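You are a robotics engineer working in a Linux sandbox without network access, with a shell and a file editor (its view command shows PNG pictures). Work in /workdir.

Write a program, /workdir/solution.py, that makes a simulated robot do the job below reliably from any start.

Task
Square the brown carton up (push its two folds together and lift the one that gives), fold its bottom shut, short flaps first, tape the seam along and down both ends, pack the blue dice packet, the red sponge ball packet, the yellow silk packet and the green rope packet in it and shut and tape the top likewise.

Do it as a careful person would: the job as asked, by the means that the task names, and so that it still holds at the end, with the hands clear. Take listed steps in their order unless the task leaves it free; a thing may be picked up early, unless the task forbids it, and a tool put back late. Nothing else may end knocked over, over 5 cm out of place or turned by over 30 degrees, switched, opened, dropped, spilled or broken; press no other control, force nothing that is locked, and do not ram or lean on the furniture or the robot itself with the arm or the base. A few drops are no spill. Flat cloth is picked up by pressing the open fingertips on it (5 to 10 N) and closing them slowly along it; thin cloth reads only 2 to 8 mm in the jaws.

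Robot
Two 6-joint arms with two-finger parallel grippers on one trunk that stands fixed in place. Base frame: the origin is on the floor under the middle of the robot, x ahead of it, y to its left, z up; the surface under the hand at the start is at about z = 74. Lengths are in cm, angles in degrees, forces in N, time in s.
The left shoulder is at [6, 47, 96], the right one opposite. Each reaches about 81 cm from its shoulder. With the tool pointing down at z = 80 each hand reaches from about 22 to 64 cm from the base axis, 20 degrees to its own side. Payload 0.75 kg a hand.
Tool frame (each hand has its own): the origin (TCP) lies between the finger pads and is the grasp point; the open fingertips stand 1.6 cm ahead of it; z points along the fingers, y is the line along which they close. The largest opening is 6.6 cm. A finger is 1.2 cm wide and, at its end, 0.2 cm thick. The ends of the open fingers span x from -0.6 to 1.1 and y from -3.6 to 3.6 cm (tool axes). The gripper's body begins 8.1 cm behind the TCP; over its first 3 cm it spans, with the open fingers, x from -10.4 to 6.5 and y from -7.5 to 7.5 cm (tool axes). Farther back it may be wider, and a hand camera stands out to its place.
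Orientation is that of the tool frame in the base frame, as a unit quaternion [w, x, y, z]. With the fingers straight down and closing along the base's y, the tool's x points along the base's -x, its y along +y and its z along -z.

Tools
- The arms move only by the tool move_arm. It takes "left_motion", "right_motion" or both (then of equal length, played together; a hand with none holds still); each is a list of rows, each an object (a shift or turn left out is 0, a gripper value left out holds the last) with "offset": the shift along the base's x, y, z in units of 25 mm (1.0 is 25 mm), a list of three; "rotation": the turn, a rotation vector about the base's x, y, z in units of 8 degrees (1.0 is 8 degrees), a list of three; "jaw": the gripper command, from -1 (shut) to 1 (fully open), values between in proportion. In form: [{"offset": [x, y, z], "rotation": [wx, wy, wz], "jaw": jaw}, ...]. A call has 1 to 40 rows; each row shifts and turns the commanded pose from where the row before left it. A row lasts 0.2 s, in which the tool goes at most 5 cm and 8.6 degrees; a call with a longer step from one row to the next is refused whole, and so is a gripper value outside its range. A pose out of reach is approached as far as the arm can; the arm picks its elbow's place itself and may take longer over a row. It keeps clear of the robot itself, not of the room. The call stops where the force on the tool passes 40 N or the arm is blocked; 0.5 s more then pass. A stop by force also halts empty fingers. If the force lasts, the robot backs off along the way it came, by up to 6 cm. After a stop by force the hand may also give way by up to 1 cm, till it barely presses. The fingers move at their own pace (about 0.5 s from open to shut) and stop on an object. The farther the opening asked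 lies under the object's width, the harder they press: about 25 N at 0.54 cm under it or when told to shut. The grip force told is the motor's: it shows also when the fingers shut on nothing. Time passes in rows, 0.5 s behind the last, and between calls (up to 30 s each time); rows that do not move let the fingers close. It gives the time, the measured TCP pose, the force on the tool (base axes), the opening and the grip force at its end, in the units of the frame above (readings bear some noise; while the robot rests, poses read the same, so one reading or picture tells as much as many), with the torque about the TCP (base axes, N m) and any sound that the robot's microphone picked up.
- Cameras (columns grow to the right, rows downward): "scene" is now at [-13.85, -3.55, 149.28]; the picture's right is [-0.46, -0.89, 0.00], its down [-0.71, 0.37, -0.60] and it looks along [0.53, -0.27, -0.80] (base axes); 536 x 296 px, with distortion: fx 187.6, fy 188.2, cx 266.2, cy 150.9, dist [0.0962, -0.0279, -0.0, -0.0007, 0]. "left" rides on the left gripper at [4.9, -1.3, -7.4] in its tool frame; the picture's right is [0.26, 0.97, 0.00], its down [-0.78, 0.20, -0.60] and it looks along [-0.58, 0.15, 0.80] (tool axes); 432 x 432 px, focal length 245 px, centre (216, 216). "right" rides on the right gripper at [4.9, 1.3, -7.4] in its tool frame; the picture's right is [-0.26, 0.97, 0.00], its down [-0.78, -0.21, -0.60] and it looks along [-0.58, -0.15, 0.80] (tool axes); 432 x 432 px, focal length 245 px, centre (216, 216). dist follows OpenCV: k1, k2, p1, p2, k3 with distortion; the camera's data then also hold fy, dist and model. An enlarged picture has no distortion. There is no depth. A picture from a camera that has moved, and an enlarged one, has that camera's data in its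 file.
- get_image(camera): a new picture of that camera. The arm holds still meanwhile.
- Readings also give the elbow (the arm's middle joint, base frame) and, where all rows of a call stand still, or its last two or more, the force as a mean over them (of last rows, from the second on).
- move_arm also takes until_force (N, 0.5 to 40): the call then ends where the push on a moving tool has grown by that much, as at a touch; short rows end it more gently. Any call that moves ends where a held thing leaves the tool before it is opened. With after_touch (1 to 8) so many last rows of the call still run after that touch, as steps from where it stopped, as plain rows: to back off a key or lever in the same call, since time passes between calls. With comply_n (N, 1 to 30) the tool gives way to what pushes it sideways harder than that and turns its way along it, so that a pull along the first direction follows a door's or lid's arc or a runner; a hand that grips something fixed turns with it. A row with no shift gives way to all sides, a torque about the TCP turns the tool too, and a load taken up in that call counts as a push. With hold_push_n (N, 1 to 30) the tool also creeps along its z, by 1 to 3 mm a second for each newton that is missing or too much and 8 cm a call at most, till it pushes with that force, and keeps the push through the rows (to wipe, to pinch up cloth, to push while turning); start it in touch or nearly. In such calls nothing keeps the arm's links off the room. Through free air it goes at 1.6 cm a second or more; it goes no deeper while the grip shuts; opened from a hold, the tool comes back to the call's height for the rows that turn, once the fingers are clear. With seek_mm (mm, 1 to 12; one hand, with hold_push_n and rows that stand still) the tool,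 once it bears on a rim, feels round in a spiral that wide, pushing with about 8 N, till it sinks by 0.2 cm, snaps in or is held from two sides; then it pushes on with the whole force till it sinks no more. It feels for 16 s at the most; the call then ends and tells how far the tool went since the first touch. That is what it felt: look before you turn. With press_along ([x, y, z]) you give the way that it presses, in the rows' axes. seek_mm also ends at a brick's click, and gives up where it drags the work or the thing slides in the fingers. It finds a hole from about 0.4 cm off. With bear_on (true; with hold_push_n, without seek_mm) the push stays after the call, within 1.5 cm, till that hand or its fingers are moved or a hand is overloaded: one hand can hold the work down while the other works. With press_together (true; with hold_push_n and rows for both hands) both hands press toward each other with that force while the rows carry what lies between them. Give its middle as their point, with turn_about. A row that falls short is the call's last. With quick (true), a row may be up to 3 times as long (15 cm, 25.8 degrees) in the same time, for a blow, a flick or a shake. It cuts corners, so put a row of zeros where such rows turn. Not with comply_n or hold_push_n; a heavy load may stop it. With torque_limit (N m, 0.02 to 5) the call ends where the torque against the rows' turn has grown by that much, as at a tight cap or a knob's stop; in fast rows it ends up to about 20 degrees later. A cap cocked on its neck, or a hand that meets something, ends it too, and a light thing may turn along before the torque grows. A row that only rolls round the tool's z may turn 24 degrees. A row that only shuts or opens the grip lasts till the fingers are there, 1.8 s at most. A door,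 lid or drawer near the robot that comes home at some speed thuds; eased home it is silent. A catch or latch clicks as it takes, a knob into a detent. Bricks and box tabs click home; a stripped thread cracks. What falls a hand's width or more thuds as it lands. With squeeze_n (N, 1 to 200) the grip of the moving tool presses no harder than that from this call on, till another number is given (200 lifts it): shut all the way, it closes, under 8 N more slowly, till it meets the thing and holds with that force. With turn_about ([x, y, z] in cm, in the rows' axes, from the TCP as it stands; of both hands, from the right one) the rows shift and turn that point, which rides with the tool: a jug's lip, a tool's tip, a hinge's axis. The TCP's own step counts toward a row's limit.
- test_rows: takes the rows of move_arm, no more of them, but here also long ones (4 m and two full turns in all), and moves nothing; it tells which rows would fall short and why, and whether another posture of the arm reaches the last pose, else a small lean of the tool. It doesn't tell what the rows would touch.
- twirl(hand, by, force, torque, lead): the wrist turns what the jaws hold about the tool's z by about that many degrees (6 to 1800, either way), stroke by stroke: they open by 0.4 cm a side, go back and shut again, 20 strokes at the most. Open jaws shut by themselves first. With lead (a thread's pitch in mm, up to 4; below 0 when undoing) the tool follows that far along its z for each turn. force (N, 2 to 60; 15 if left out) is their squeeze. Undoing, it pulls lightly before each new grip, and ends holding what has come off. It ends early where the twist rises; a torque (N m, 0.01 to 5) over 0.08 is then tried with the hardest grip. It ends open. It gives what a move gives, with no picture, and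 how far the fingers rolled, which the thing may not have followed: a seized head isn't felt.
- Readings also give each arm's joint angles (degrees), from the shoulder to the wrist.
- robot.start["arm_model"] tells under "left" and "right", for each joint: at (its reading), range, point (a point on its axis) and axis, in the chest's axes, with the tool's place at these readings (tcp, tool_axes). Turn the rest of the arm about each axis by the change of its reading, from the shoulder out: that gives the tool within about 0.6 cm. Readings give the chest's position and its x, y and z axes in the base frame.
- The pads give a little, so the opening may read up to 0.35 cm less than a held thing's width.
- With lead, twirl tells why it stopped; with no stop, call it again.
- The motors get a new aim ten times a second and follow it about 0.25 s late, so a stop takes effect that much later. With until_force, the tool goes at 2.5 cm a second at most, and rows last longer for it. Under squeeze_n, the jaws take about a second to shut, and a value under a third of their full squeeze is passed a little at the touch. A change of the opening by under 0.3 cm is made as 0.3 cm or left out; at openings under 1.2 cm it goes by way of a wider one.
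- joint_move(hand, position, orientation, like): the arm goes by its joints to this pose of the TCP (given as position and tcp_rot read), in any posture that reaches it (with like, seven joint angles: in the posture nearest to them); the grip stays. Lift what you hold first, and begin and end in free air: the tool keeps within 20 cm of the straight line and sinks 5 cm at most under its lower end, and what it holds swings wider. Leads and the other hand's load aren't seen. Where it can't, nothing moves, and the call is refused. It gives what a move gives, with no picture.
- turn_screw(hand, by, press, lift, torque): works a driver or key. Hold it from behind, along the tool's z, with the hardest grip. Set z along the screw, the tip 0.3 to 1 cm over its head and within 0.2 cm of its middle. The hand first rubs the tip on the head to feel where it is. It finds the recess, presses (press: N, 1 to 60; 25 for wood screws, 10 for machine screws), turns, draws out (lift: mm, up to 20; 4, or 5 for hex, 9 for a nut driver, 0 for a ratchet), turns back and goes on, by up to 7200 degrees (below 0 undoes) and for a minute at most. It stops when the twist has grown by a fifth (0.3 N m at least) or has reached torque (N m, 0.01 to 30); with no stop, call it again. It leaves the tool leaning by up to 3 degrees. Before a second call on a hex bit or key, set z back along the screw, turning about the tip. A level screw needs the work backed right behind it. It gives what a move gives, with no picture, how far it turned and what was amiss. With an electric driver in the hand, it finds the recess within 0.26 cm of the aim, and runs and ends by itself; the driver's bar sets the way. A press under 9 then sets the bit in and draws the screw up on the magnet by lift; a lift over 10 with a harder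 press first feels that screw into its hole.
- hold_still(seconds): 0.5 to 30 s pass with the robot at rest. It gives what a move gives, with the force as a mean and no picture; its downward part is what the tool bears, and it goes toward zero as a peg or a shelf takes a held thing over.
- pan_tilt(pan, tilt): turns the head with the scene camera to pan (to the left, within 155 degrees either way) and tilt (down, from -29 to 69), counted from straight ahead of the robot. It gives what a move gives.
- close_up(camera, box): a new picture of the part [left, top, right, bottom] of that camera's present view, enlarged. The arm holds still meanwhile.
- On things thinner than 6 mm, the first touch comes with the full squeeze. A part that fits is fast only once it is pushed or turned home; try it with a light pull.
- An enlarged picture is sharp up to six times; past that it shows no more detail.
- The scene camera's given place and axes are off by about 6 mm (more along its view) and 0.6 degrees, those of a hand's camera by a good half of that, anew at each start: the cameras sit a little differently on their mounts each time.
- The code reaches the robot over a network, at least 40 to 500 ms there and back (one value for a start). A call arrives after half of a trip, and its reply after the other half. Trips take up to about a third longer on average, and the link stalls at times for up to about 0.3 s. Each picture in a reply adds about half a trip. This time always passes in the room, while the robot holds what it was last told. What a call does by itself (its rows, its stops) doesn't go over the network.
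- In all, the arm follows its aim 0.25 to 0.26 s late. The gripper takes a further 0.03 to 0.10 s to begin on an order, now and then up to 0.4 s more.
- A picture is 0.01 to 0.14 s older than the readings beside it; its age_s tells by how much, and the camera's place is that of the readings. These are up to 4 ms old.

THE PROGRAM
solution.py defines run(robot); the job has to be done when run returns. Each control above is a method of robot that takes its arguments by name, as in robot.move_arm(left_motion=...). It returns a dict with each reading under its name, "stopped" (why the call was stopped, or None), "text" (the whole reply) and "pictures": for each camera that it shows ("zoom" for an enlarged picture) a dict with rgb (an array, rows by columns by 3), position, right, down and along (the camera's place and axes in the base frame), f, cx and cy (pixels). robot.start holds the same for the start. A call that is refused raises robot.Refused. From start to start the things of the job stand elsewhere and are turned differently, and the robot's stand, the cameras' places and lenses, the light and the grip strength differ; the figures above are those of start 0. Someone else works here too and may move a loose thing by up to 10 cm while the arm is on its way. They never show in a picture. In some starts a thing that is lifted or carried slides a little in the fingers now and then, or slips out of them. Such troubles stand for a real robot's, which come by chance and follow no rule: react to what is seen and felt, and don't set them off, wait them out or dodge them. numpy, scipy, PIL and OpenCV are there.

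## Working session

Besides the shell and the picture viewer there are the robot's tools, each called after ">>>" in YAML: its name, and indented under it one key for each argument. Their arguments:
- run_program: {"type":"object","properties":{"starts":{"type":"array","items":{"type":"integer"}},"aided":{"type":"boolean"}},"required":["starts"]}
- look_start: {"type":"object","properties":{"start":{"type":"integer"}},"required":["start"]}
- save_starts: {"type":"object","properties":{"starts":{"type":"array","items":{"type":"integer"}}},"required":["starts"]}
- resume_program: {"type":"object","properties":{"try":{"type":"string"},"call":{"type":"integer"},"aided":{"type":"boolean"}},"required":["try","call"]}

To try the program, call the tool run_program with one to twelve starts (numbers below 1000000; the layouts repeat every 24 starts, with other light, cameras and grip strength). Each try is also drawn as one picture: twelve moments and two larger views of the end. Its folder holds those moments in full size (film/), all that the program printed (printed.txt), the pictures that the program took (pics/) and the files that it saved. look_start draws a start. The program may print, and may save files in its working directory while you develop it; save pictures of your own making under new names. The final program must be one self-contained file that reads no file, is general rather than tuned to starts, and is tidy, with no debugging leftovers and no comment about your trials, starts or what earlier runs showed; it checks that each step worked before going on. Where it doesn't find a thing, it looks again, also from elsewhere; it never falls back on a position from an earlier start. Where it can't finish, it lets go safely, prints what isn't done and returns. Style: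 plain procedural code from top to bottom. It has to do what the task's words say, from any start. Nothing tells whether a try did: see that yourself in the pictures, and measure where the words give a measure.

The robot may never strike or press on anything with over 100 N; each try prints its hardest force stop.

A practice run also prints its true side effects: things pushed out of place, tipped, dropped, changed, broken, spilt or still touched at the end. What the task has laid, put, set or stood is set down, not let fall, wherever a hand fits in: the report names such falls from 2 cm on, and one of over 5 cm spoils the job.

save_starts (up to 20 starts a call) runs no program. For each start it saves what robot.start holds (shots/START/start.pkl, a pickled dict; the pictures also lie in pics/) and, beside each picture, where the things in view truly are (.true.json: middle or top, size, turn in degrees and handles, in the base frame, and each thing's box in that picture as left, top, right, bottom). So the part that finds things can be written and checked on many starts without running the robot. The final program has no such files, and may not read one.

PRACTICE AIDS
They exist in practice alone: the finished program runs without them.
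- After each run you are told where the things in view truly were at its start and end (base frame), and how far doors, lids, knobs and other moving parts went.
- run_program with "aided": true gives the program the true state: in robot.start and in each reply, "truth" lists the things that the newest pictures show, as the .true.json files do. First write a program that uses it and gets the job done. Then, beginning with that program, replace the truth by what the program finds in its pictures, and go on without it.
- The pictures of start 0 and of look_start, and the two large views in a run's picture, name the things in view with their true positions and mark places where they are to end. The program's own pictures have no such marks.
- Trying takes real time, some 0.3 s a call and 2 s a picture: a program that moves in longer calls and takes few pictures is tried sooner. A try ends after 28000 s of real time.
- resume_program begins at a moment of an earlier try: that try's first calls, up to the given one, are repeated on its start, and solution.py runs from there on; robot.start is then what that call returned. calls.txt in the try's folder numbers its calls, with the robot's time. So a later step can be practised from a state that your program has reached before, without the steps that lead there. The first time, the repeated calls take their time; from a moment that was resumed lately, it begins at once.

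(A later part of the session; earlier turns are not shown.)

```bash
cd /workdir; cat runs/160_start92/log.txt | cut -c1-190 | head -90
```

```text
[55] cal [-1.3  0.  -0.3  3.2  0.1  1.1 -0.1 -0.3  0.2  0.2  0.   2.3 -0.8  0.4  0.8 -0.1 -0.4  0.4] 0.24
[55] #### ck survey t=107.5
[58]      score 0.73 0
[58] gun [ 43.3 -48.4  76.9] 12 err [0.2 0.2] -1
[60] blue [30.3 11.5 76. ] 94 err [0.1 0.2] 1
[62] red [36.9 17.  76.5] 91 err [0.2 0.2] 3
[64] yellow [43.3 12.1 75.8] 93 err [-0.   0.2] 1
[66] green [49.8 16.  76.3] 87 err [0.3 0.1] 0
[67] #### ck room t=107.5
[67] #### ck square t=107.5
[69] flat [ 39.5 -19.   74.7] 270 err [0.1 0.1] 0
[76] touch left True tip z 74.29
[78] touch right True tip z 74.12
[107] push_folds 25 [ 40.8 -10.3  74. ]
[108] box [ 41.7 -11.3  81.8] -91 fit 0.97  0 skew 8/8 [-1  0  4 -6] [-1  0  4 -6] wall 82
[108] #### ck stand t=210.1
[123] box [ 42.  -16.4  91.6] -87 fit 0.87 err [1.  0.1] -2 skew 6/11 [-2  0  3 -4] [0 0 0 0]
[123] #### ck short t=248.2
[140] box [ 41.7 -16.3  91.6] -96 fit 0.91 err [0.6 0.2] -1 skew -10/-9 [-1  0  1 -3] [0 0 0 0]
[159] box [ 41.6 -17.3  91.6] -86 fit 0.92 err [0.5 0.1] -1 skew -1/-1 [-1 -1 -2 -3] [ 0 -1  0 -1]
[179] box [ 40.3 -18.7  91.6] -84 fit 0.93 err [0.1 0.1] -0 skew 2/3 [55 42 -2 -1] [56 41  0 -2]
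[179] #### ck tuck t=377.6
[198] box [ 40.9 -16.2  91.6] -10 fit 0.85 err [0.4 0. ] 0 skew 3/3 [54 44 -2  0] [56 41 -2  0]
[222] box [ 40.9 -17.3  91.6] -8 fit 1.02 err [ 0.4 -0.1] -0 skew 2/2 [95 51  0  0] [96 32  0 -1]
[235] box [ 41.  -16.2  91.6] -1 fit 0.95 err [0.1 0.2] 0 skew 3/2 [94 48  0 -3] [95 38  0 -1]
[254] box [ 41.  -16.2  91.6] -10 fit 0.92 err [0.5 0.1] -0 skew 2/2 [94 48 -2 -2] [95 38 -2 -1]
[267] box [ 41.6 -15.2  91.6] -2 fit 0.95 err [0.4 0.2] 1 skew 3/3 [95 50 -1 -2] [95 36 -1 -1]
[286] box [ 40.7 -15.9  91.6] -8 fit 0.93 err [0.5 0.1] 1 skew 4/4 [94 49 -1 -2] [95 36 -1  0]
[299] box [ 40.3 -16.4  91.6] -8 fit 0.92 err [ 0.5 -0. ] -0 skew 3/3 [95 48 -3  0] [95 41 -3 -1]
[312] box [ 42.  -16.   91.6] -3 fit 0.48 err [-0.7  7.5] 87 skew -3/-3 [ 47 118  -5   1] [47 95 -5 -1] TILT 93
[313] box [ 42.  -15.9  91.6] -2 fit 0.45 err [-0.7  7.6] 88 skew -2/-2 [ 99 117  -4  10] [99 95 -4 -1] TILT 93
[314] box [ 33.5 -15.2  91.6] -1 fit 0.43 err [6.2 8.3] 89 skew 10/10 [-15   4  -4   5] [-15  95  -4  -1] TILT 93
[315] box [ 34.1 -15.9  91.6] -0 fit 0.58 err [6.7 7.6] 90 skew 1/1 [ 0  8 -9 11] [ 0 95 -9 -1] TILT 93
[334] box [ 34.1 -15.3  91.6] 2 fit 0.63 err [6.4 7.8] -89 skew 2/2 [-1  9 -8 10] [95  9 -1 10] TILT 92
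[335] box [ 34.2 -15.3  91.6] 2 fit 0.68 err [6.4 7.7] -89 skew 2/2 [-1  8 -8 10] [95  8 -1 10] TILT 92
[354] box [ 34.7 -14.   91.6] 3 fit 0.56 err [6.3 7.8] -90 skew 1/1 [ -1   8 -10  12] [95  8 -1 12] TILT 93
[355] box [ 34.7 -13.9  91.6] 3 fit 0.67 err [6.3 7.9] -90 skew 1/1 [ 0  8 -9 11] [95  8 -1 11] TILT 93
[374] box [ 34.9 -14.   91.6] 3 fit 0.59 err [6.5 7.9] 90 skew 2/2 [  0   6 -10  11] [  0  95 -10  -1] TILT 93
[375] box [ 34.7 -14.1  91.6] 3 fit 0.67 err [6.3 7.8] 90 skew 1/1 [-1  8 -9 12] [-1 95 -9 -1] TILT 93
[394] box [ 35.1 -14.   91.6] 2 fit 0.57 err [6.4 7.8] -90 skew 2/2 [ 0  7 -9 11] [95  7 -1 11] TILT 93
[395] box [ 35.  -14.   91.6] 2 fit 0.65 err [6.4 7.8] -90 skew 1/1 [ 0  7 -9 11] [95  7 -1 11] TILT 93
[414] box [ 35.4 -13.7  91.6] 2 fit 0.58 err [6.4 7.8] -90 skew 2/2 [ 0  6 -9 11] [95  6 -1 11] TILT 93
[415] box [ 35.4 -13.7  91.6] 2 fit 0.63 err [6.4 7.8] -90 skew 1/1 [ 0  6 -9 12] [95  6 -1 12] TILT 93
[434] box [ 35.5 -13.8  91.6] 2 fit 0.58 err [6.5 7.8] 90 skew 2/2 [ 0  6 -9 11] [ 0 94 -9 -1] TILT 93
[435] box [ 35.6 -13.8  91.6] 1 fit 0.65 err [6.5 7.9] 89 skew 2/2 [ 0  6 -9 11] [ 0 94 -9 -1] TILT 93
[454] box [ 35.6 -13.7  91.6] 1 fit 0.59 err [6.4 7.8] -90 skew 1/1 [-1  7 -8 11] [94  7 -1 11] TILT 93
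[455] box [ 35.6 -13.7  91.6] 1 fit 0.64 err [6.4 7.7] -90 skew 1/1 [-1  8 -8 11] [94  8 -1 11] TILT 93
[460]   STOP row 3 (right hand):  at 40 N  call move
[461]   STOP row 8 (right hand):  at 40 N  call move
[477] box [ 36.8 -13.9  91.6] 2 fit 0.62 err [5.7 7.9] 89 skew 0/0 [125  95  -9  11] [125  94  -9  -1] TILT 93
[496] box [ 37.2 -14.2  91.6] 2 fit 0.57 err [5.9 7.8] 90 skew 0/0 [126  96  -9  12] [126  94  -9  -1] TILT 93
[515] box [ 37.3 -14.3  91.6] 2 fit 0.61 err [6.1 7.8] 90 skew -0/-0 [127  97  -9  11] [127  94  -9  -1] TILT 93
[534] box [ 37.4 -14.3  91.6] 1 fit 0.61 err [6.1 7.6] 90 skew -0/-0 [128  97  -9  11] [128  94  -9  -1] TILT 93
[553] box [ 37.5 -14.3  91.6] 0 fit 0.64 err [6.3 7.5] -90 skew 0/0 [127  98  -9  11] [94 98 -1 11] TILT 93
[572] box [ 37.7 -14.3  91.6] -1 fit 0.65 err [6.3 7.5] 89 skew 0/0 [127  98  -9  11] [127  94  -9  -1] TILT 93
[591] box [ 37.9 -14.4  91.6] -0 fit 0.63 err [6.4 7.4] -89 skew 1/1 [127  98  -9  11] [94 98 -1 11] TILT 93
[610] box [ 38.1 -14.3  91.6] -1 fit 0.65 err [6.5 7.5] 90 skew 0/0 [127  99  -8  11] [127  94  -8  -1] TILT 93
[610] #### ck long t=1226.7
[621]   STOP row 3 (right hand): the arm was blocked (hand on something outside); the comman call move
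[637] box [ 48.1 -15.   91.6] -5 fit 0.27 err [ 7.3 -1.2] -89 skew 2/-87 [90 90 88 89] [94 90 -1 89] TILT 93
[638] box [ 48.  -15.   91.6] -5 fit 0.31 err [ 7.3 -1.2] -89 skew 2/-87 [90 90 88 88] [94 90 -1 88] TILT 93
[639] box [ 47.7 -15.3  91.6] -8 fit 0.30 err [ 6.9 -1.5] 88 skew 1/-87 [93 88 48 12] [93 94 48 -1] TILT 93
[640] box [ 47.9 -14.8  91.6] -5 fit 0.31 err [ 7.2 -1. ] -89 skew 4/-87 [90 89 88 11] [94 89 -1 11] TILT 93
[645] box [ 45.4 -13.6  91.6] -10 fit 0.45 err [-1.7  9. ] 89 skew -2/-2 [35 93  4  0] [35 94  4 -1] TILT 93
[646] box [ 45.4 -14.8  91.6] -15 fit 0.50 err [-1.7  7.8] 84 skew -6/-6 [36 95  0  4] [36 94  0 -1] TILT 93
[665] box [ 45.7 -14.9  91.6] -15 fit 0.54 err [-1.  8.] 87 skew -3/-3 [37 96  0  5] [37 94  0 -1] TILT 93
[684] box [ 45.8 -15.3  91.6] -14 fit 0.54 err [-0.9  8.1] -90 skew -0/-0 [37 95  0  6] [94 95 -1  6] TILT 93
[703] box [ 45.9 -15.4  91.6] -14 fit 0.57 err [-0.8  8.1] -89 skew 1/1 [37 95 -1  6] [94 95 -1  6] TILT 93
[722] box [ 46.1 -15.2  91.6] -15 fit 0.60 err [-0.6  8.2] -89 skew 1/1 [37 96 -1  5] [94 96 -1  5] TILT 93
[723] box [ 46.  -15.1  91.6] -15 fit 0.63 err [-0.6  8.2] -89 skew 1/1 [36 95 -1  5] [94 95 -1  5] TILT 93
[742] box [ 46.2 -15.4  91.6] -15 fit 0.62 err [-0.4  8.3] -88 skew 2/2 [36 95  0  5] [94 95 -1  5] TILT 92
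[743] box [ 46.2 -15.3  91.6] -15 fit 0.64 err [-0.5  8.3] -88 skew 2/2 [36 95  1  5] [94 95 -1  5] TILT 92
[762] box [ 46.3 -15.   91.6] -16 fit 0.62 err [-0.3  8.4] -87 skew 2/2 [36 95  1  4] [94 95 -1  4] TILT 93
[763] box [ 46.3 -15.   91.6] -17 fit 0.68 err [-0.2  8.4] -88 skew 2/2 [36 95  1  3] [94 95 -1  3] TILT 93
[782] box [ 46.3 -15.   91.6] -16 fit 0.60 err [-0.2  8.4] -87 skew 2/2 [36 95  2  4] [94 95 -1  4] TILT 92
[783] box [ 46.3 -15.   91.6] -17 fit 0.67 err [-0.2  8.4] -88 skew 2/2 [36 95  2  3] [94 95 -1  3] TILT 92
[795]   STOP row 3 (left hand): the arm was blocked; the commanded pose is now the measured  call move
[811] box [39.6 -5.3 91.6] -32 fit 0.24 err [-6.1  3.4] -46 skew 2/46 [90 90 90 89] [90 94 -1 89] TILT 92
[812] box [39.7 -4.8 91.6] -35 fit 0.26 err [-5.9  3.9] -49 skew -1/46 [90 90 90 90] [90 94 -1 90] TILT 92
[813] box [53.7 -4.7 91.6] -12 fit 0.20 err [8. 4.] -26 skew -2/46 [90 90 58 42] [90 94 -1 42] TILT 92
[814] box [53.7 -4.5 91.6] -11 fit 0.28 err [8.1 4.1] -25 skew -2/45 [90 90 63 38] [90 94 -1 38] TILT 92
[819] box [ 54.3 -17.2  91.6] -17 fit 0.30 err [ 10.3 -10.9] 17 skew -0/-0 [88 73 52  2] [88 73 52  2]
[820] box [ 54.6 -17.3  91.6] -17 fit 0.36 err [ 10.5 -10.9] 17 skew -2/-2 [92 76 52  3] [92 76 52  3]
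[821] box [ 54.6 -14.5  91.6] -125 fit 0.33 err [10.5 -8.2] 89 skew 42/42 [88 71 49 53] [88 71 49 53]
[822] box [ 57.9 -13.3  91.6] -121 fit 0.37 err [13.8 -6.9] -87 skew -0/-0 [ 90 108  52  56] [ 90 108  52  56]
[823] box [43.9 -6.2 91.6] -41 fit 0.55 err [-0.1  0.2] -7 skew -6/-6 [ 2  6  8 -6] [ 2  6  8 -6]
[824] box [43.1 -6.  91.6] -40 fit 0.58 err [-1.   0.3] -6 skew -5/-5 [-4 12  6 -3] [-4 12  6 -3]
[843] box [ 41.9 -13.2  91.6] -4 fit 0.33 err [4.3 6.6] 13 skew -14/-14 [-5 13  5 -1] [-5 13  5 -1]
[844] box [43.1 -5.9 91.6] -40 fit 0.55 err [ 1.1 -0.7] -23 skew -5/-5 [-4 13  5 -2] [-4 13  5 -2]
[845] box [43.3 -5.8 91.6] -41 fit 0.57 err [ 1.2 -0.7] -24 skew -4/-4 [-3 13  5 -3] [-3 13  5 -3]
```

```bash
cd /workdir && cat runs/160_start93/log.txt | cut -c1-190 | tail -60
```

```text
[89] flat [ 38.2 -11.4  74.7] 272 err [0.5 0.3] 0
[96] touch left True tip z 74.35
[98] touch right True tip z 74.24
[127] push_folds 25 [38.7 -3.6 74. ]
[128] box [39.5 -4.7 81.8] -88 fit 1.03  0 skew 8/8 [-2 -1  4 -6] [-2 -1  4 -6] wall 82
[128] #### ck stand t=219.5
[143] box [ 41.5 -16.1  91.6] -86 fit 0.85 err [0.9 0.3] -1 skew 6/10 [-2  0 -2 -2] [ 0  0 -1  0]
[143] #### ck short t=256.1
[160] box [ 40.8 -16.2  91.6] -95 fit 0.99 err [0.3 0.3] 0 skew -9/-10 [-2 -1 -5  1] [ 0 -1 -1  0]
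[179] box [ 41.1 -17.4  91.6] -85 fit 0.98 err [0.3 0.3] 0 skew -0/0 [-2 -1 -5  2] [ 0 -1 -1  0]
[199] box [ 41.1 -17.8  91.6] -83 fit 0.89 err [0.5 0.1] 1 skew 2/2 [54 68 -6  3] [55 67  0  0]
[199] #### ck tuck t=379.5
[218] box [ 40.7 -16.1  91.6] -10 fit 0.84 err [0.6 0.2] 0 skew 2/2 [54 57 -2  0] [54 66 -2  0]
[238]   STOP row 4 (right hand): the held thing left the tool; the commanded pose is now the call move
[242] box [ 40.8 -16.7  91.6] -7 fit 1.14 err [0.7 0.4] 0 skew 2/2 [93 90  0 -3] [95 93  0 -1]
[242] #### ck long t=457.6
[275] box [ 40.1 -16.9  91.6] -8 fit 0.51 err [0.4 0.2] 0 skew 1/3 [90 90 88 89] [95 95 90 90]
[276] box [ 40.  -16.9  91.6] -8 fit 0.51 err [0.3 0.2] 0 skew 4/3 [91 89 58 91] [95 95 90 90]
[276] #### ck tape t=511.5
[277] box [ 40.2 -17.   91.6] -8 fit 0.48 err [0.4 0.2] 0 skew 0/3 [90 90 88 90] [95 95 90 90]
[279]      score 0.68 0
[279] gun [ 45.1 -41.   76.9] 31 err [0.6 0.4] -1
[283] gun near [ 45.3 -40.6  76.9] 32 err [0.8 0.8] 0
[295] seat [25.2  0.2  2.6 -0.4] 105 true tilt 75 est 74.7
[299] seat [25.2  0.3  2.7 -1. ] 105 true tilt 91 est 88.9
[311] box [ 40.3 -17.1  91.6] -8 fit 0.47 err [ 0.5 -0.1] 0 skew 1/3 [90 90 87 89] [95 93 86 83]
[312] box [ 40.  -16.9  91.6] -9 fit 0.49 err [0.2 0.1] -1 skew 2/2 [90 90 87 91] [95 93 86 82]
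[314]      score 0.68 0
[314] gun [ 45.5 -40.9  76.9] 32 err [0.6 0.3] -1
[318] gun near [ 45.8 -40.3  76.9] 33 err [0.9 0.9] 0
[330] seat [ 5.   0.8  2.1 -0.9] 61 true tilt 53 est 53.2
[334] seat [ 4.4  0.7  2.2 -1.2] 102 true tilt 90 est 89.7
[346] box [ 40.1 -16.5  91.6] -7 fit 0.43 err [0.3 0.3] 1 skew 4/3 [90 90 87 90] [95 93 78 70]
[347] box [ 40.8 -17.1  91.6] -8 fit 0.44 err [ 1.  -0.2] 0 skew 3/3 [90 90 87 90] [95 93 78 70]
[349]      score 0.67 0
[349] gun [ 45.  -41.4  76.9] 33 err [0.6 0.4] 0
[353] gun near [ 45.3 -40.9  76.9] 33 err [0.9 0.9] 0
[365] seat [12.8  0.6 -0.3 -1. ] 110 true tilt 62 est 61.4
[369] seat [15.8  0.1 -0.2 -0.9] 82 true tilt 94 est 86.5
[391] wall 1 -5:-0.1 -5:-0.1 -5:-0.1 -5:-0.0 -5:0.2 -5:0.4 -5:0.5 -5:0.6 -5:0.4 -5:0.4 -5:0.5 -5:0.6 -4:0.7 -4:0.5R -3:0.6 -2:0.7 -1:0.6 -1:0.6R push 6.0
[396] seat [15.5  0.2 -0.3 -0.9] 72 true tilt 90 est 89.4
[406]   >> heard: snap
[420] seat [14.9  0.3 -0.5 -2.3] 23 true tilt 92 est 89.3
[439] box [ 30.8 -12.   91.6] -17 fit 0.36 err [0.1 0.2] -0 skew 1/3 [90 90 90 50] [94 93 53 53]
[440] box [ 30.7 -11.9  91.6] -17 fit 0.39 err [0.  0.2] -0 skew 3/3 [90 90 90 90] [94 93 53 53]
[441]    taped [ 4  6  7 10 11 12 20 21 -4 23 13  4  4 -2 -1]
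[441] is_taped (1, True) False
[452] box [ 30.9 -12.9  91.6] -16 fit 0.38 err [0.2 0.3] 0 skew 3/3 [90 90 90 90] [94 93 90 46]
[454]      score 0.7 0
[454] gun [ 44.5 -41.1  76.9] 32 err [0.6 0.4] -1
[458] gun near [ 44.9 -40.5  76.9] 33 err [1. 1.] 0
[470] seat [27.5  0.4  0.7 -1. ] 103 true tilt 77 est 76.2
[474] seat [28.   0.3  0.8 -1.6] 101 true tilt 91 est 88.5
[496] wall 1 -6:-0.1 -6:0.2 -6:0.1 -6:0.7 -6:0.7 -6:0.7 -6:0.8 -6:0.8 -6:0.9 -6:1.0 -6:0.9 -6:1.1 -6:1.4 -5:1.4 -4:1.4 -3:1.2 -2:1.3 -1:1.3 push 5.1
[501] seat [27.8 -0.2  0.8 -1.2] 77 true tilt 90 est 89.7
[525] seat [27.9 -0.2  0.8 -1.5] 59 true tilt 90 est 89.6
[552] box [ 30.5 -13.   91.6] -16 fit 0.45 err [0.1 0.1] 0 skew -1/1 [90 90 91 72] [95 93 54 42]
[553]    taped [ 4  5  5 12 12 13 16 15 -9 18 18  8  5  3 -2]
[553] is_taped (1, True) False
[553] TROUBLE the tape does not stick all the way
```

```bash
cd /workdir && cat src/60_box.py
```

```text
# ---------------------------------------------------------------- handling the box

# Headings of the box's length: across the robot for the short flaps and for packing, away from it for the rest.
ACROSS, AWAY = -86.0, -10.0
BOX_HALF = vec(11.4, 7.8)


def box_axes():
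    """The middle of the box's rim, the direction of its length and the one across it."""
    u = heading(S['box']['yaw'])
    return S['box']['rim'], u, np.cross(Z, u)


def upright():
    return S['box']['rim'][2] < RIM_UPRIGHT + 3


def work_place(yaw):
    """Where the box stands clear of the tray and as near as can be to the middle of both hands' reach."""
    def cost(p):
        faults = [2.5 - clearance(S['tray'], p, yaw, BOX_HALF),
                  S['edge'] - outline(p, yaw, (-11.4, 11.4), (-7.8, 7.8))[:, 0].min()]
        return np.maximum(faults, 0).sum() + 0.05 * norm(p - vec(41, -16, 0))

    return min((vec(x, y, 0) for x in np.arange(39, 44, 0.5) for y in np.arange(-26, -15, 0.5)), key=cost)


def cramp(p, R):
    """Above 0 where a pose of the right hand strains its arm, or comes too near to the box or the robot's stand."""
    flaps = S['box']['flaps'][2:]
    body = p + block((-10.4, -2, 6.5), (-7.5, 0, 7.5), (-8.1, -11)) @ R.T
    low = body[body[:, 2] < S['box']['rim'][2] + 1 + 7.5 * cosd(np.abs(flaps).min())]
    room = clearance(np.vstack([low, p + block((0,), (-5, 5), (-4,)) @ R.T]), S['box']['rim'], S['box']['yaw'],
                     BOX_HALF + vec(0, 7.4 * sind(np.clip(-flaps.min(), 0, 35))))
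    return max(0, strain('right', p, R)) + 2 * max(0, -room) + max(0, 15.5 - body[:, 0].min())


def roomiest(poses):
    """Which of some poses of the right hand is the least cramped, and how cramped even that one is."""
    faults = [max(cramp(p + d, R) for d in block((-0.7, 0.7), (-0.7, 0.7), (0,))) for p, R in poses]
    k = int(np.argmin([fault + 1 + R[2, 2] for fault, (_, R) in zip(faults, poses)]))
    return k, faults[k]


def drag(top, *places):
    """Presses the right fingertips on the top of a thing and drags it through some places."""
    axes = [tilted(heading(a), tilt) for a in range(-30, 196, 15) for tilt in (0, 12, 24, 36)]
    R = axes[roomiest([tool_at(top, R) for R in axes])[0]]
    press = {'hold_push_n': 10, 'press_along': [0, 0, -1]}
    travel(right=tool_at(level(top, 100), R) + (2.5,))
    come_down(right=tool_at(top + Z * 3, R), point=TIPS)
    move(right=aim('right'), still=20, **press)
    DBG('on top', at=top)
    for a, b in zip((top,) + places, places):
        shift(right=(b - a) * FLAT, step=0.8, **press)
    park('right')


def raise_tube():
    """Takes the lying tube by its upper bottom flap and stands it on its top flaps."""
    middle, u, w = box_axes()
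    skew = S['box']['skew']
    middle, goal = level(middle, TABLE + 7.85), work_place(ACROSS)
    flap = u * 7.65 * sind(skew) - w * 10.8 + Z * (15.3 * cosd(skew) - 7.65)

    def hold(angle, along, lift=2.5):
        t = angle / 90
        B = rot(Z, wrap(ACROSS - S['box']['yaw']) * t ** 3) @ rot(-u, angle)
        place = middle + (goal - middle) * vec(t, t ** 3, 0)
        place[2] = TABLE + 12.45 * sind(angle) + 7.85 * cosd(angle) + lift * min(1, 2 * t)
        return place + B @ (flap + u * along), B @ rot(-u, max(0, 22 - angle)) @ pointing(w, u)

    along = min(np.arange(-6, 3.1), key=lambda k: abs(k) / 4 + max(0, *[strain('right', *hold(a, k)) + 1 for a in (0, 90)]))
    p, R = hold(0, along)
    travel(right=[(p + Z * 18 - w * 3, hold(60, along)[1], 6.6), (p - w * 5.5 + Z * 4, R)])
    follow(right=[(p - w * k + Z * k * 0.37, R) for k in (5, 4, 2, 0)], step=1, still=1)
    jaws('right', 0, 5)
    move(right=[hold(a, along) for a in range(10, 91, 10)], step=1.5, turn=5)
    DBG('up')
    follow(right=[hold(90, along, lift) for lift in (2.5, 2.5, 1.3, 0.2)], mask=FLAT, step=0.6, still=1)
    DBG('down')
    jaws('right', 4)
    shift(right=Z * 6)
    park('right')
    return dict(S['box'], rim=level(goal, RIM_UPSIDE_DOWN), yaw=ACROSS, lying=False)


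def stand_up():
    for _ in range(3):
        S['box'] = insist('the opened carton', likeliest_box, raise_tube(), S['box'])
        if not S['box']['lying']:
            return
    raise Trouble('the carton does not stay on its end')


def move_box(goal, goal_yaw, lift):
    """Takes the standing box by its right-hand long flap to a place and a heading."""
    rim, u, w = box_axes()
    turn = wrap(goal_yaw - S['box']['yaw'])
    flare = np.clip(-S['box']['flaps'][3], 0, 30)
    out, up = (Z * cosd(a) - w * sind(a) for a in (flare, min(flare, 15)))
    hinge = -heading(S['box']['yaw'] + 90 - S['box']['skew']) * 7.65

    def held(t, height, side):
        B = rot(Z, turn * t)
        return rim + (goal - rim) * FLAT * t + B @ (hinge + up * 6.2) + Z * height, B @ pointing(-up, u * side)

    side = easiest('right', (-1, 1), lambda k: [held(t, 0, k) for t in np.linspace(0, 1, 7)])

    def hold(t, height):
        return held(t, height, side)

    R = hold(0, 0)[1]
    travel(right=(rim + hinge + out * 11.2 + Z * 4, R, 6))
    follow(right=[(rim + hinge + out * (6.2 + k), R) for k in (5, 4, 1.5, 0)], step=1, still=1)
    jaws('right', 0, 4)
    follow(right=[hold(t, lift) for t in (0, 0.25, 0.5, 0.75, 1, 1)] + [hold(1, lift / 2), hold(1, 0)],
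           mask=FLAT, step=1, turn=5)
    DBG('carried')
    jaws('right', 4)
    relax('right')
    shift(right=rot(Z, turn) @ out * 5 + Z * 2)
    park('right')
    S['box'].update(rim=level(goal, rim[2]), yaw=goal_yaw, skew=max(-2.0, S['box']['skew']))
    see_box()


def squeeze_corners():
    """Bends a standing tube that has sprung back past square, with its two sharp corners between the open jaws."""
    rim, u, _ = box_axes()
    diagonal = u * 11.2 + heading(S['box']['yaw'] + 90 - S['box']['skew']) * 7.65
    d, half = unit(diagonal), norm(diagonal)

    def at(h, reach, option):
        return tool_at(rim - Z * 3 - d * SIDE[h] * reach, tilted(d * SIDE[h], *option)) + (3 if reach > 10.5 else 2,)

    options = [(tilt, roll) for tilt in (55, 50, 60, 65) for roll in (0, 180)]
    options = {h: easiest(h, options, lambda option: [at(h, k, option) for k in (8.4, half + 3)]) for h in HANDS}
    DBG('squeeze', options)
    travel(**{h: raised(at(h, half + 4, options[h]), 14) for h in HANDS})
    come_down(**{h: at(h, half + 2, options[h]) for h in HANDS}, point=TIPS)
    follow(**{h: [at(h, k, options[h]) for k in np.linspace(half, 8.4, 7)] for h in HANDS}, point=TIPS, step=0.6)
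    call('hold_still', seconds=20)
    DBG('squeezed')
    move(**{h: at(h, half + 3, options[h]) for h in HANDS}, step=0.4)
    park(*HANDS)
    S['box'].update(skew=-8.0, yaw=S['box']['yaw'] - 5)
    see_box()


def place_box(yaw):
    """Brings the box to the work place at a heading, and trues it up while its walls are still loose.

    The table holds a box that was bent past square as it is, so it has to be lifted to spring back.
    """
    goal = work_place(yaw)
    for _ in range(7):
        box = S['box']
        loose = not upright() and box['flaps'][0] < 45
        if norm((goal - box['rim']) * FLAT) > 2 or abs(wrap(yaw - box['yaw'])) > 6 or loose and box['skew'] < -4:
            move_box(goal, yaw, 0.3 if S['packed'] else 3)
        elif loose and box['skew'] > 4:
            squeeze_corners()
        else:
            return


def push_short_flaps():
    """Folds both short flaps in at once, so that the box stays put."""
    rim, u, w = box_axes()

    def at(h, tilt, angle, radius, off=0.3):
        n = SIDE[h] * heading(S['box']['yaw'] - S['box']['skew'] * np.interp(angle, (16, 48), (1, 0)))
        spot = rim - Z * 0.3 - u * SIDE[h] * 11.2 + rot(np.cross(Z, n), angle) @ (Z * radius - n * off)
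        return tool_at(spot, tilted(n, tilt), finger_front(0) if angle > 50 else finger_back(0)) + (6,)

    tilts = {h: easiest(h, range(41, 54, 2), lambda t: [at(h, t, 112, 4.2)]) for h in HANDS}
    travel(**{h: at(h, tilts[h], 0, 13, 3) for h in HANDS})
    come_down(**{h: at(h, tilts[h], 0, 5.7, 1.8) for h in HANDS})
    DBG('short', tilts)
    for angles in ((0, 8, 16), (26, 37, 48), (60, 72, 84), (98, 112)):
        follow(**{h: [at(h, tilts[h], a, np.interp(a, (0, 60, 90), (5.7, 4.6, 4.2))) for a in angles] for h in HANDS},
               point=TIPS, step=0.7, turn=3)
        DBG(angles[-1])
    shift(left=Z * 6, right=Z * 6, step=1.5)
    shift(left=Z * 6 - u * 8, right=Z * 8 + u * 5)
    park(*HANDS)
    S['box']['flaps'][:2] = 62
    see_box(0, 1)


def fold_short_flaps():
    for _ in range(3):
        place_box(ACROSS)
        push_short_flaps()
        if min(S['box']['flaps'][:2]) > 40:
            return
    raise Trouble('the short flaps do not stay folded')


def tuck(end):
    """Bends a short flap far down between the jaws, so that it springs back no higher than level."""
    rim, u, w = box_axes()
    packed = bool(S['packed'])

    def at(inside, height, jaw):
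        return tool_at(rim + u * end * (11.2 - inside) + Z * height, tilted(w, 10)) + (jaw,)

    travel(right=at(1.5, 10, 6.6))
    come_down(right=at(1.5, 3, 6.6), point=TIPS)
    follow(right=[at(1.5, z, 6.6) for z in (0, -2.5, -3.6)], point=TIPS, step=0.8)
    DBG('in')
    move(right=(aim('right')[0] + u * end * 1.2, aim('right')[1], 1), step=0.3, still=6, squeeze_n=10 if packed else 200)
    DBG('tucked')
    if packed:
        call('hold_still', seconds=20)
        DBG('held')
    move(right=(aim('right')[0] - u * end * 2.2 + Z * 2.2, aim('right')[1], 6), step=0.6, still=2, squeeze_n=200)
    DBG('open')
    shift(right=Z * 12, step=1.5)
    S['box']['flaps'][0 if end > 0 else 1] = 86 if packed else 96


def tuck_short_flaps():
    """A short flap that stands up would block the long ones. The near one looks higher than it is."""
    for _ in range(7):
        place_box(AWAY)
        ends = [end for end, angle, least in zip((1, -1), S['box']['flaps'], (80, 73)) if angle < least]
        if not ends:
            return
        for end in ends[:1] if S['packed'] else ends:
            tuck(end)
        park('right')
        see_box(0, 1)
    if min(S['box']['flaps'][:2]) < 68:
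        raise Trouble('the short flaps spring back too far')
    place_box(AWAY)


def hold_top(along, aside, opening, push):
    """Presses the left fingertips on the folded long flaps and leaves them there."""
    rim, u, w = box_axes()
    spot = rim + u * along + w * aside

    def at(height, tilt):
        place = spot + Z * (height + 0.2) + w * max(0, height - 2.5) * (not aside)
        return tool_at(place, tilted(heading(-75 if aside else -64), tilt), finger_front(0)) + (opening,)

    tilt = easiest('left', range(50, 65, 2), lambda t: [at(2, t)])
    travel(left=at(9, tilt))
    follow(left=[at(z, tilt) for z in (7, 6, 5, 4, 3, 2, 1, 0.3)], point=TIPS, gain=0.6, step=0.6)
    bear_down('left', push)
    S['box']['flaps'][:] = 90
    S['busy'].add('left')


def leave_top():
    let_up('left')
    park('left')
    S['busy'].discard('left')


def push_long_flaps(first, second):
    """Folds both long flaps in and leaves the left hand holding them down.

    The empty box would tip, so its flaps are pushed at once. The packed one would slide, so the second hand
    stays it while the first one folds.
    """
    rim, u, w = box_axes()
    axes = {'left': tilted(heading(-78), 52), 'right': tilted(w, 48)}

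    def at(h, inside, height):
        return tool_at(rim + u + w * SIDE[h] * (7.6 - inside) + Z * (height + 0.2), axes[h]) + (0,)

    def lead(ways):
        follow(**{h: [at(h, *p) for p in points] for h, points in ways.items()}, point=TIPS, gain=0.6, step=0.7)
        DBG([w[-1] for w in ways.values()])

    flare = dict(zip(HANDS, np.maximum(0, -S['box']['flaps'][2:])))
    out = {h: -2.5 - 7.4 * sind(flare[h]) for h in HANDS}
    under = {h: [(out[h], min(2, 7.4 * cosd(flare[h]) - 2.7))] * 2 for h in HANDS}
    rise = [(-4.3, 1.4), (-3.7, 2.3), (-3, 3.1), (-2.1, 3.7), (-1.1, 4.1), (-0.2, 4.5)]
    fold = [(0, 5), (0.8, 5), (1.6, 5), (2.4, 4.9), (3.1, 4.5), (3.7, 3.8), (4.2, 3), (4.5, 2), (4.5, 1), (4.5, 0.2), (4.5, -0.3)]
    travel(**{h: at(h, out[h] - 1.5, 11) for h in HANDS})
    come_down(**{h: at(h, out[h], 5) for h in HANDS}, point=TIPS)
    if upright() or max(flare.values()) > 20:
        lead({first: under[first] + [(-5.4, 1.2)] + rise[:3],
              second: under[second] + [(-4.4, 0.5), (-2.5, -0.3), (-1.3, -0.8), (-0.6, -0.8)]})
        lead({first: rise[3:] + fold[1:]})
        lead({second: [(-2.5, -0.3), (-3.8, 0.8)] + rise[1:] + fold[1:]})
    else:
        lead({h: [(-1, 5)] + fold for h in HANDS})
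    shift(left=Z * 4 + w * 1.5, step=1)
    shift(left=Z * 4)
    hold_top(-4.5, 0, 6.6, 18)
    DBG('held')
    shift(right=Z * 4 - w, step=1)
    shift(right=Z * 6 - w * 8)
    park('right')


def fold_long_flaps():
    """On a skewed box the near short flap juts out to one side, so the long flap on the other side goes first."""
    order = HANDS if S['box']['skew'] > 1.5 else HANDS[::-1]
    for _ in range(4):
        push_long_flaps(*order)
        shut, ajar = find_box(S['box']), find_box(dict(S['box'], flaps=vec(90, 90, 50, 50)), (2, 3))
        box = ajar if not shut or ajar and ajar['fit'] > shut['fit'] + 0.05 else shut
        if box and min(box['flaps'][2:]) > 80 and norm(box['rim'] - S['box']['rim']) < 3.5:
            S['box'] = box
            return
        leave_top()
        S['box']['flaps'][2:] = 50
        see_box(0, 1, 2, 3)
        if max(S['box']['flaps'][2:]) < 20:
            place_box(AWAY)
        order = order[::-1]
    raise Trouble('the long flaps do not lie flat')


def turn_over():
    """Lifts the box between the open fingertips of both hands and turns it the right way up."""
    rim, u, w = box_axes()
    middle = level(rim, TABLE + 10.8)
    lag = {h: np.zeros(3) for h in HANDS}
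    twist = {h: np.eye(3) for h in HANDS}
    landed = {h: -np.inf for h in HANDS}

    def at(h, roll, tilt, height, off=0.0):
        return tool_at(middle + Z * height + w * SIDE[h] * (7.85 + off), tilted(-w * SIDE[h], tilt, roll * SIDE[h])) + (6.6,)

    def carry(*points):
        """Both hands have to stay on one axis and square to the walls, or the box slips."""
        for roll, tilt, height in points:
            goals, before = {h: at(h, roll, tilt, max(height, landed[h])) for h in HANDS}, {h: pose(h)[0] for h in HANDS}
            move(**{h: (g[0] + lag[h], twist[h] @ g[1]) for h, g in goals.items()}, step=1, turn=6, still=1,
                 hold_push_n=9, press_together=True)
            for h, g in goals.items():
                p, R = pose(h)
                miss = g[0] - p
                if height < 0 and miss[2] < -0.7 and before[h][2] - p[2] < 0.25:
                    landed[h] = max(height, landed[h])
                miss[2] *= height >= 0
                lag[h] = np.clip(lag[h] + 0.7 * (miss - w * (miss @ w)), -5, 5)
                twist[h] = turned(0.6 * rotvec(g[1] @ R.T)) @ twist[h]
            DBG_FLIP((roll, tilt, height), goals)
        DBG(points[-1])

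    travel(**{h: at(h, 180, 55, 17, 5) for h in HANDS})
    come_down(8, **{h: at(h, 180, 55, 0, 1.8) for h in HANDS}, point=TIPS)
    shift(left=-w * 2.3, right=w * 2.3, step=0.5, still=2)
    lag.update({h: aim(h)[0] - at(h, 180, 55, 0)[0] for h in HANDS})
    carry(*[(180, 55, 0)] * 3)
    carry((180, 64, 2.5), (180, 74, 5), (180, 83, 7.5), (180, 90, 9), (180, 90, 9))
    carry(*[(roll, 90, 9) for roll in range(200, 361, 20)])
    carry((0, 83, 6), (0, 74, 2), (0, 67, 0), *[(0, 63 - 2 * k, -1 - 0.75 * k) for k in range(5)])
    shift(left=w * 5, right=-w * 5, step=0.7)
    shift(left=w * 3 + Z * 16, right=Z * 16 - w * 3, step=2)
    park(*HANDS)
    S['box'].update(rim=level(rim, RIM_UPRIGHT), flaps=np.zeros(4), skew=0.0, strip=False)
    see_box()


def spread_long_flaps():
    """Bends both long flaps outward at once, to let a hand into the box."""
    rim, u, w = box_axes()
    axes = {'left': tilted(heading(-80), 40), 'right': tilted(w, 42)}

    def at(h, angle, above=0.1):
        edge = rim + w * SIDE[h] * (7.65 + 7.4 * sind(angle)) + Z * (7.4 * cosd(angle) + above)
        return tool_at(edge, axes[h], finger_front(3)) + (0,)

    travel(**{h: at(h, -8, 6) for h in HANDS})
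    come_down(3, **{h: at(h, -8, 0.7) for h in HANDS}, point=TIPS)
    follow(**{h: [at(h, a) for a in np.linspace(0, 58, 8)] for h in HANDS}, gain=0.6, step=0.7)
    DBG('spread')
    relax(*HANDS)
    shift(left=Z * 7, right=Z * 7, step=1.5)
    park(*HANDS)
    S['box']['flaps'][2:] = -33
    see_box(2, 3)
```

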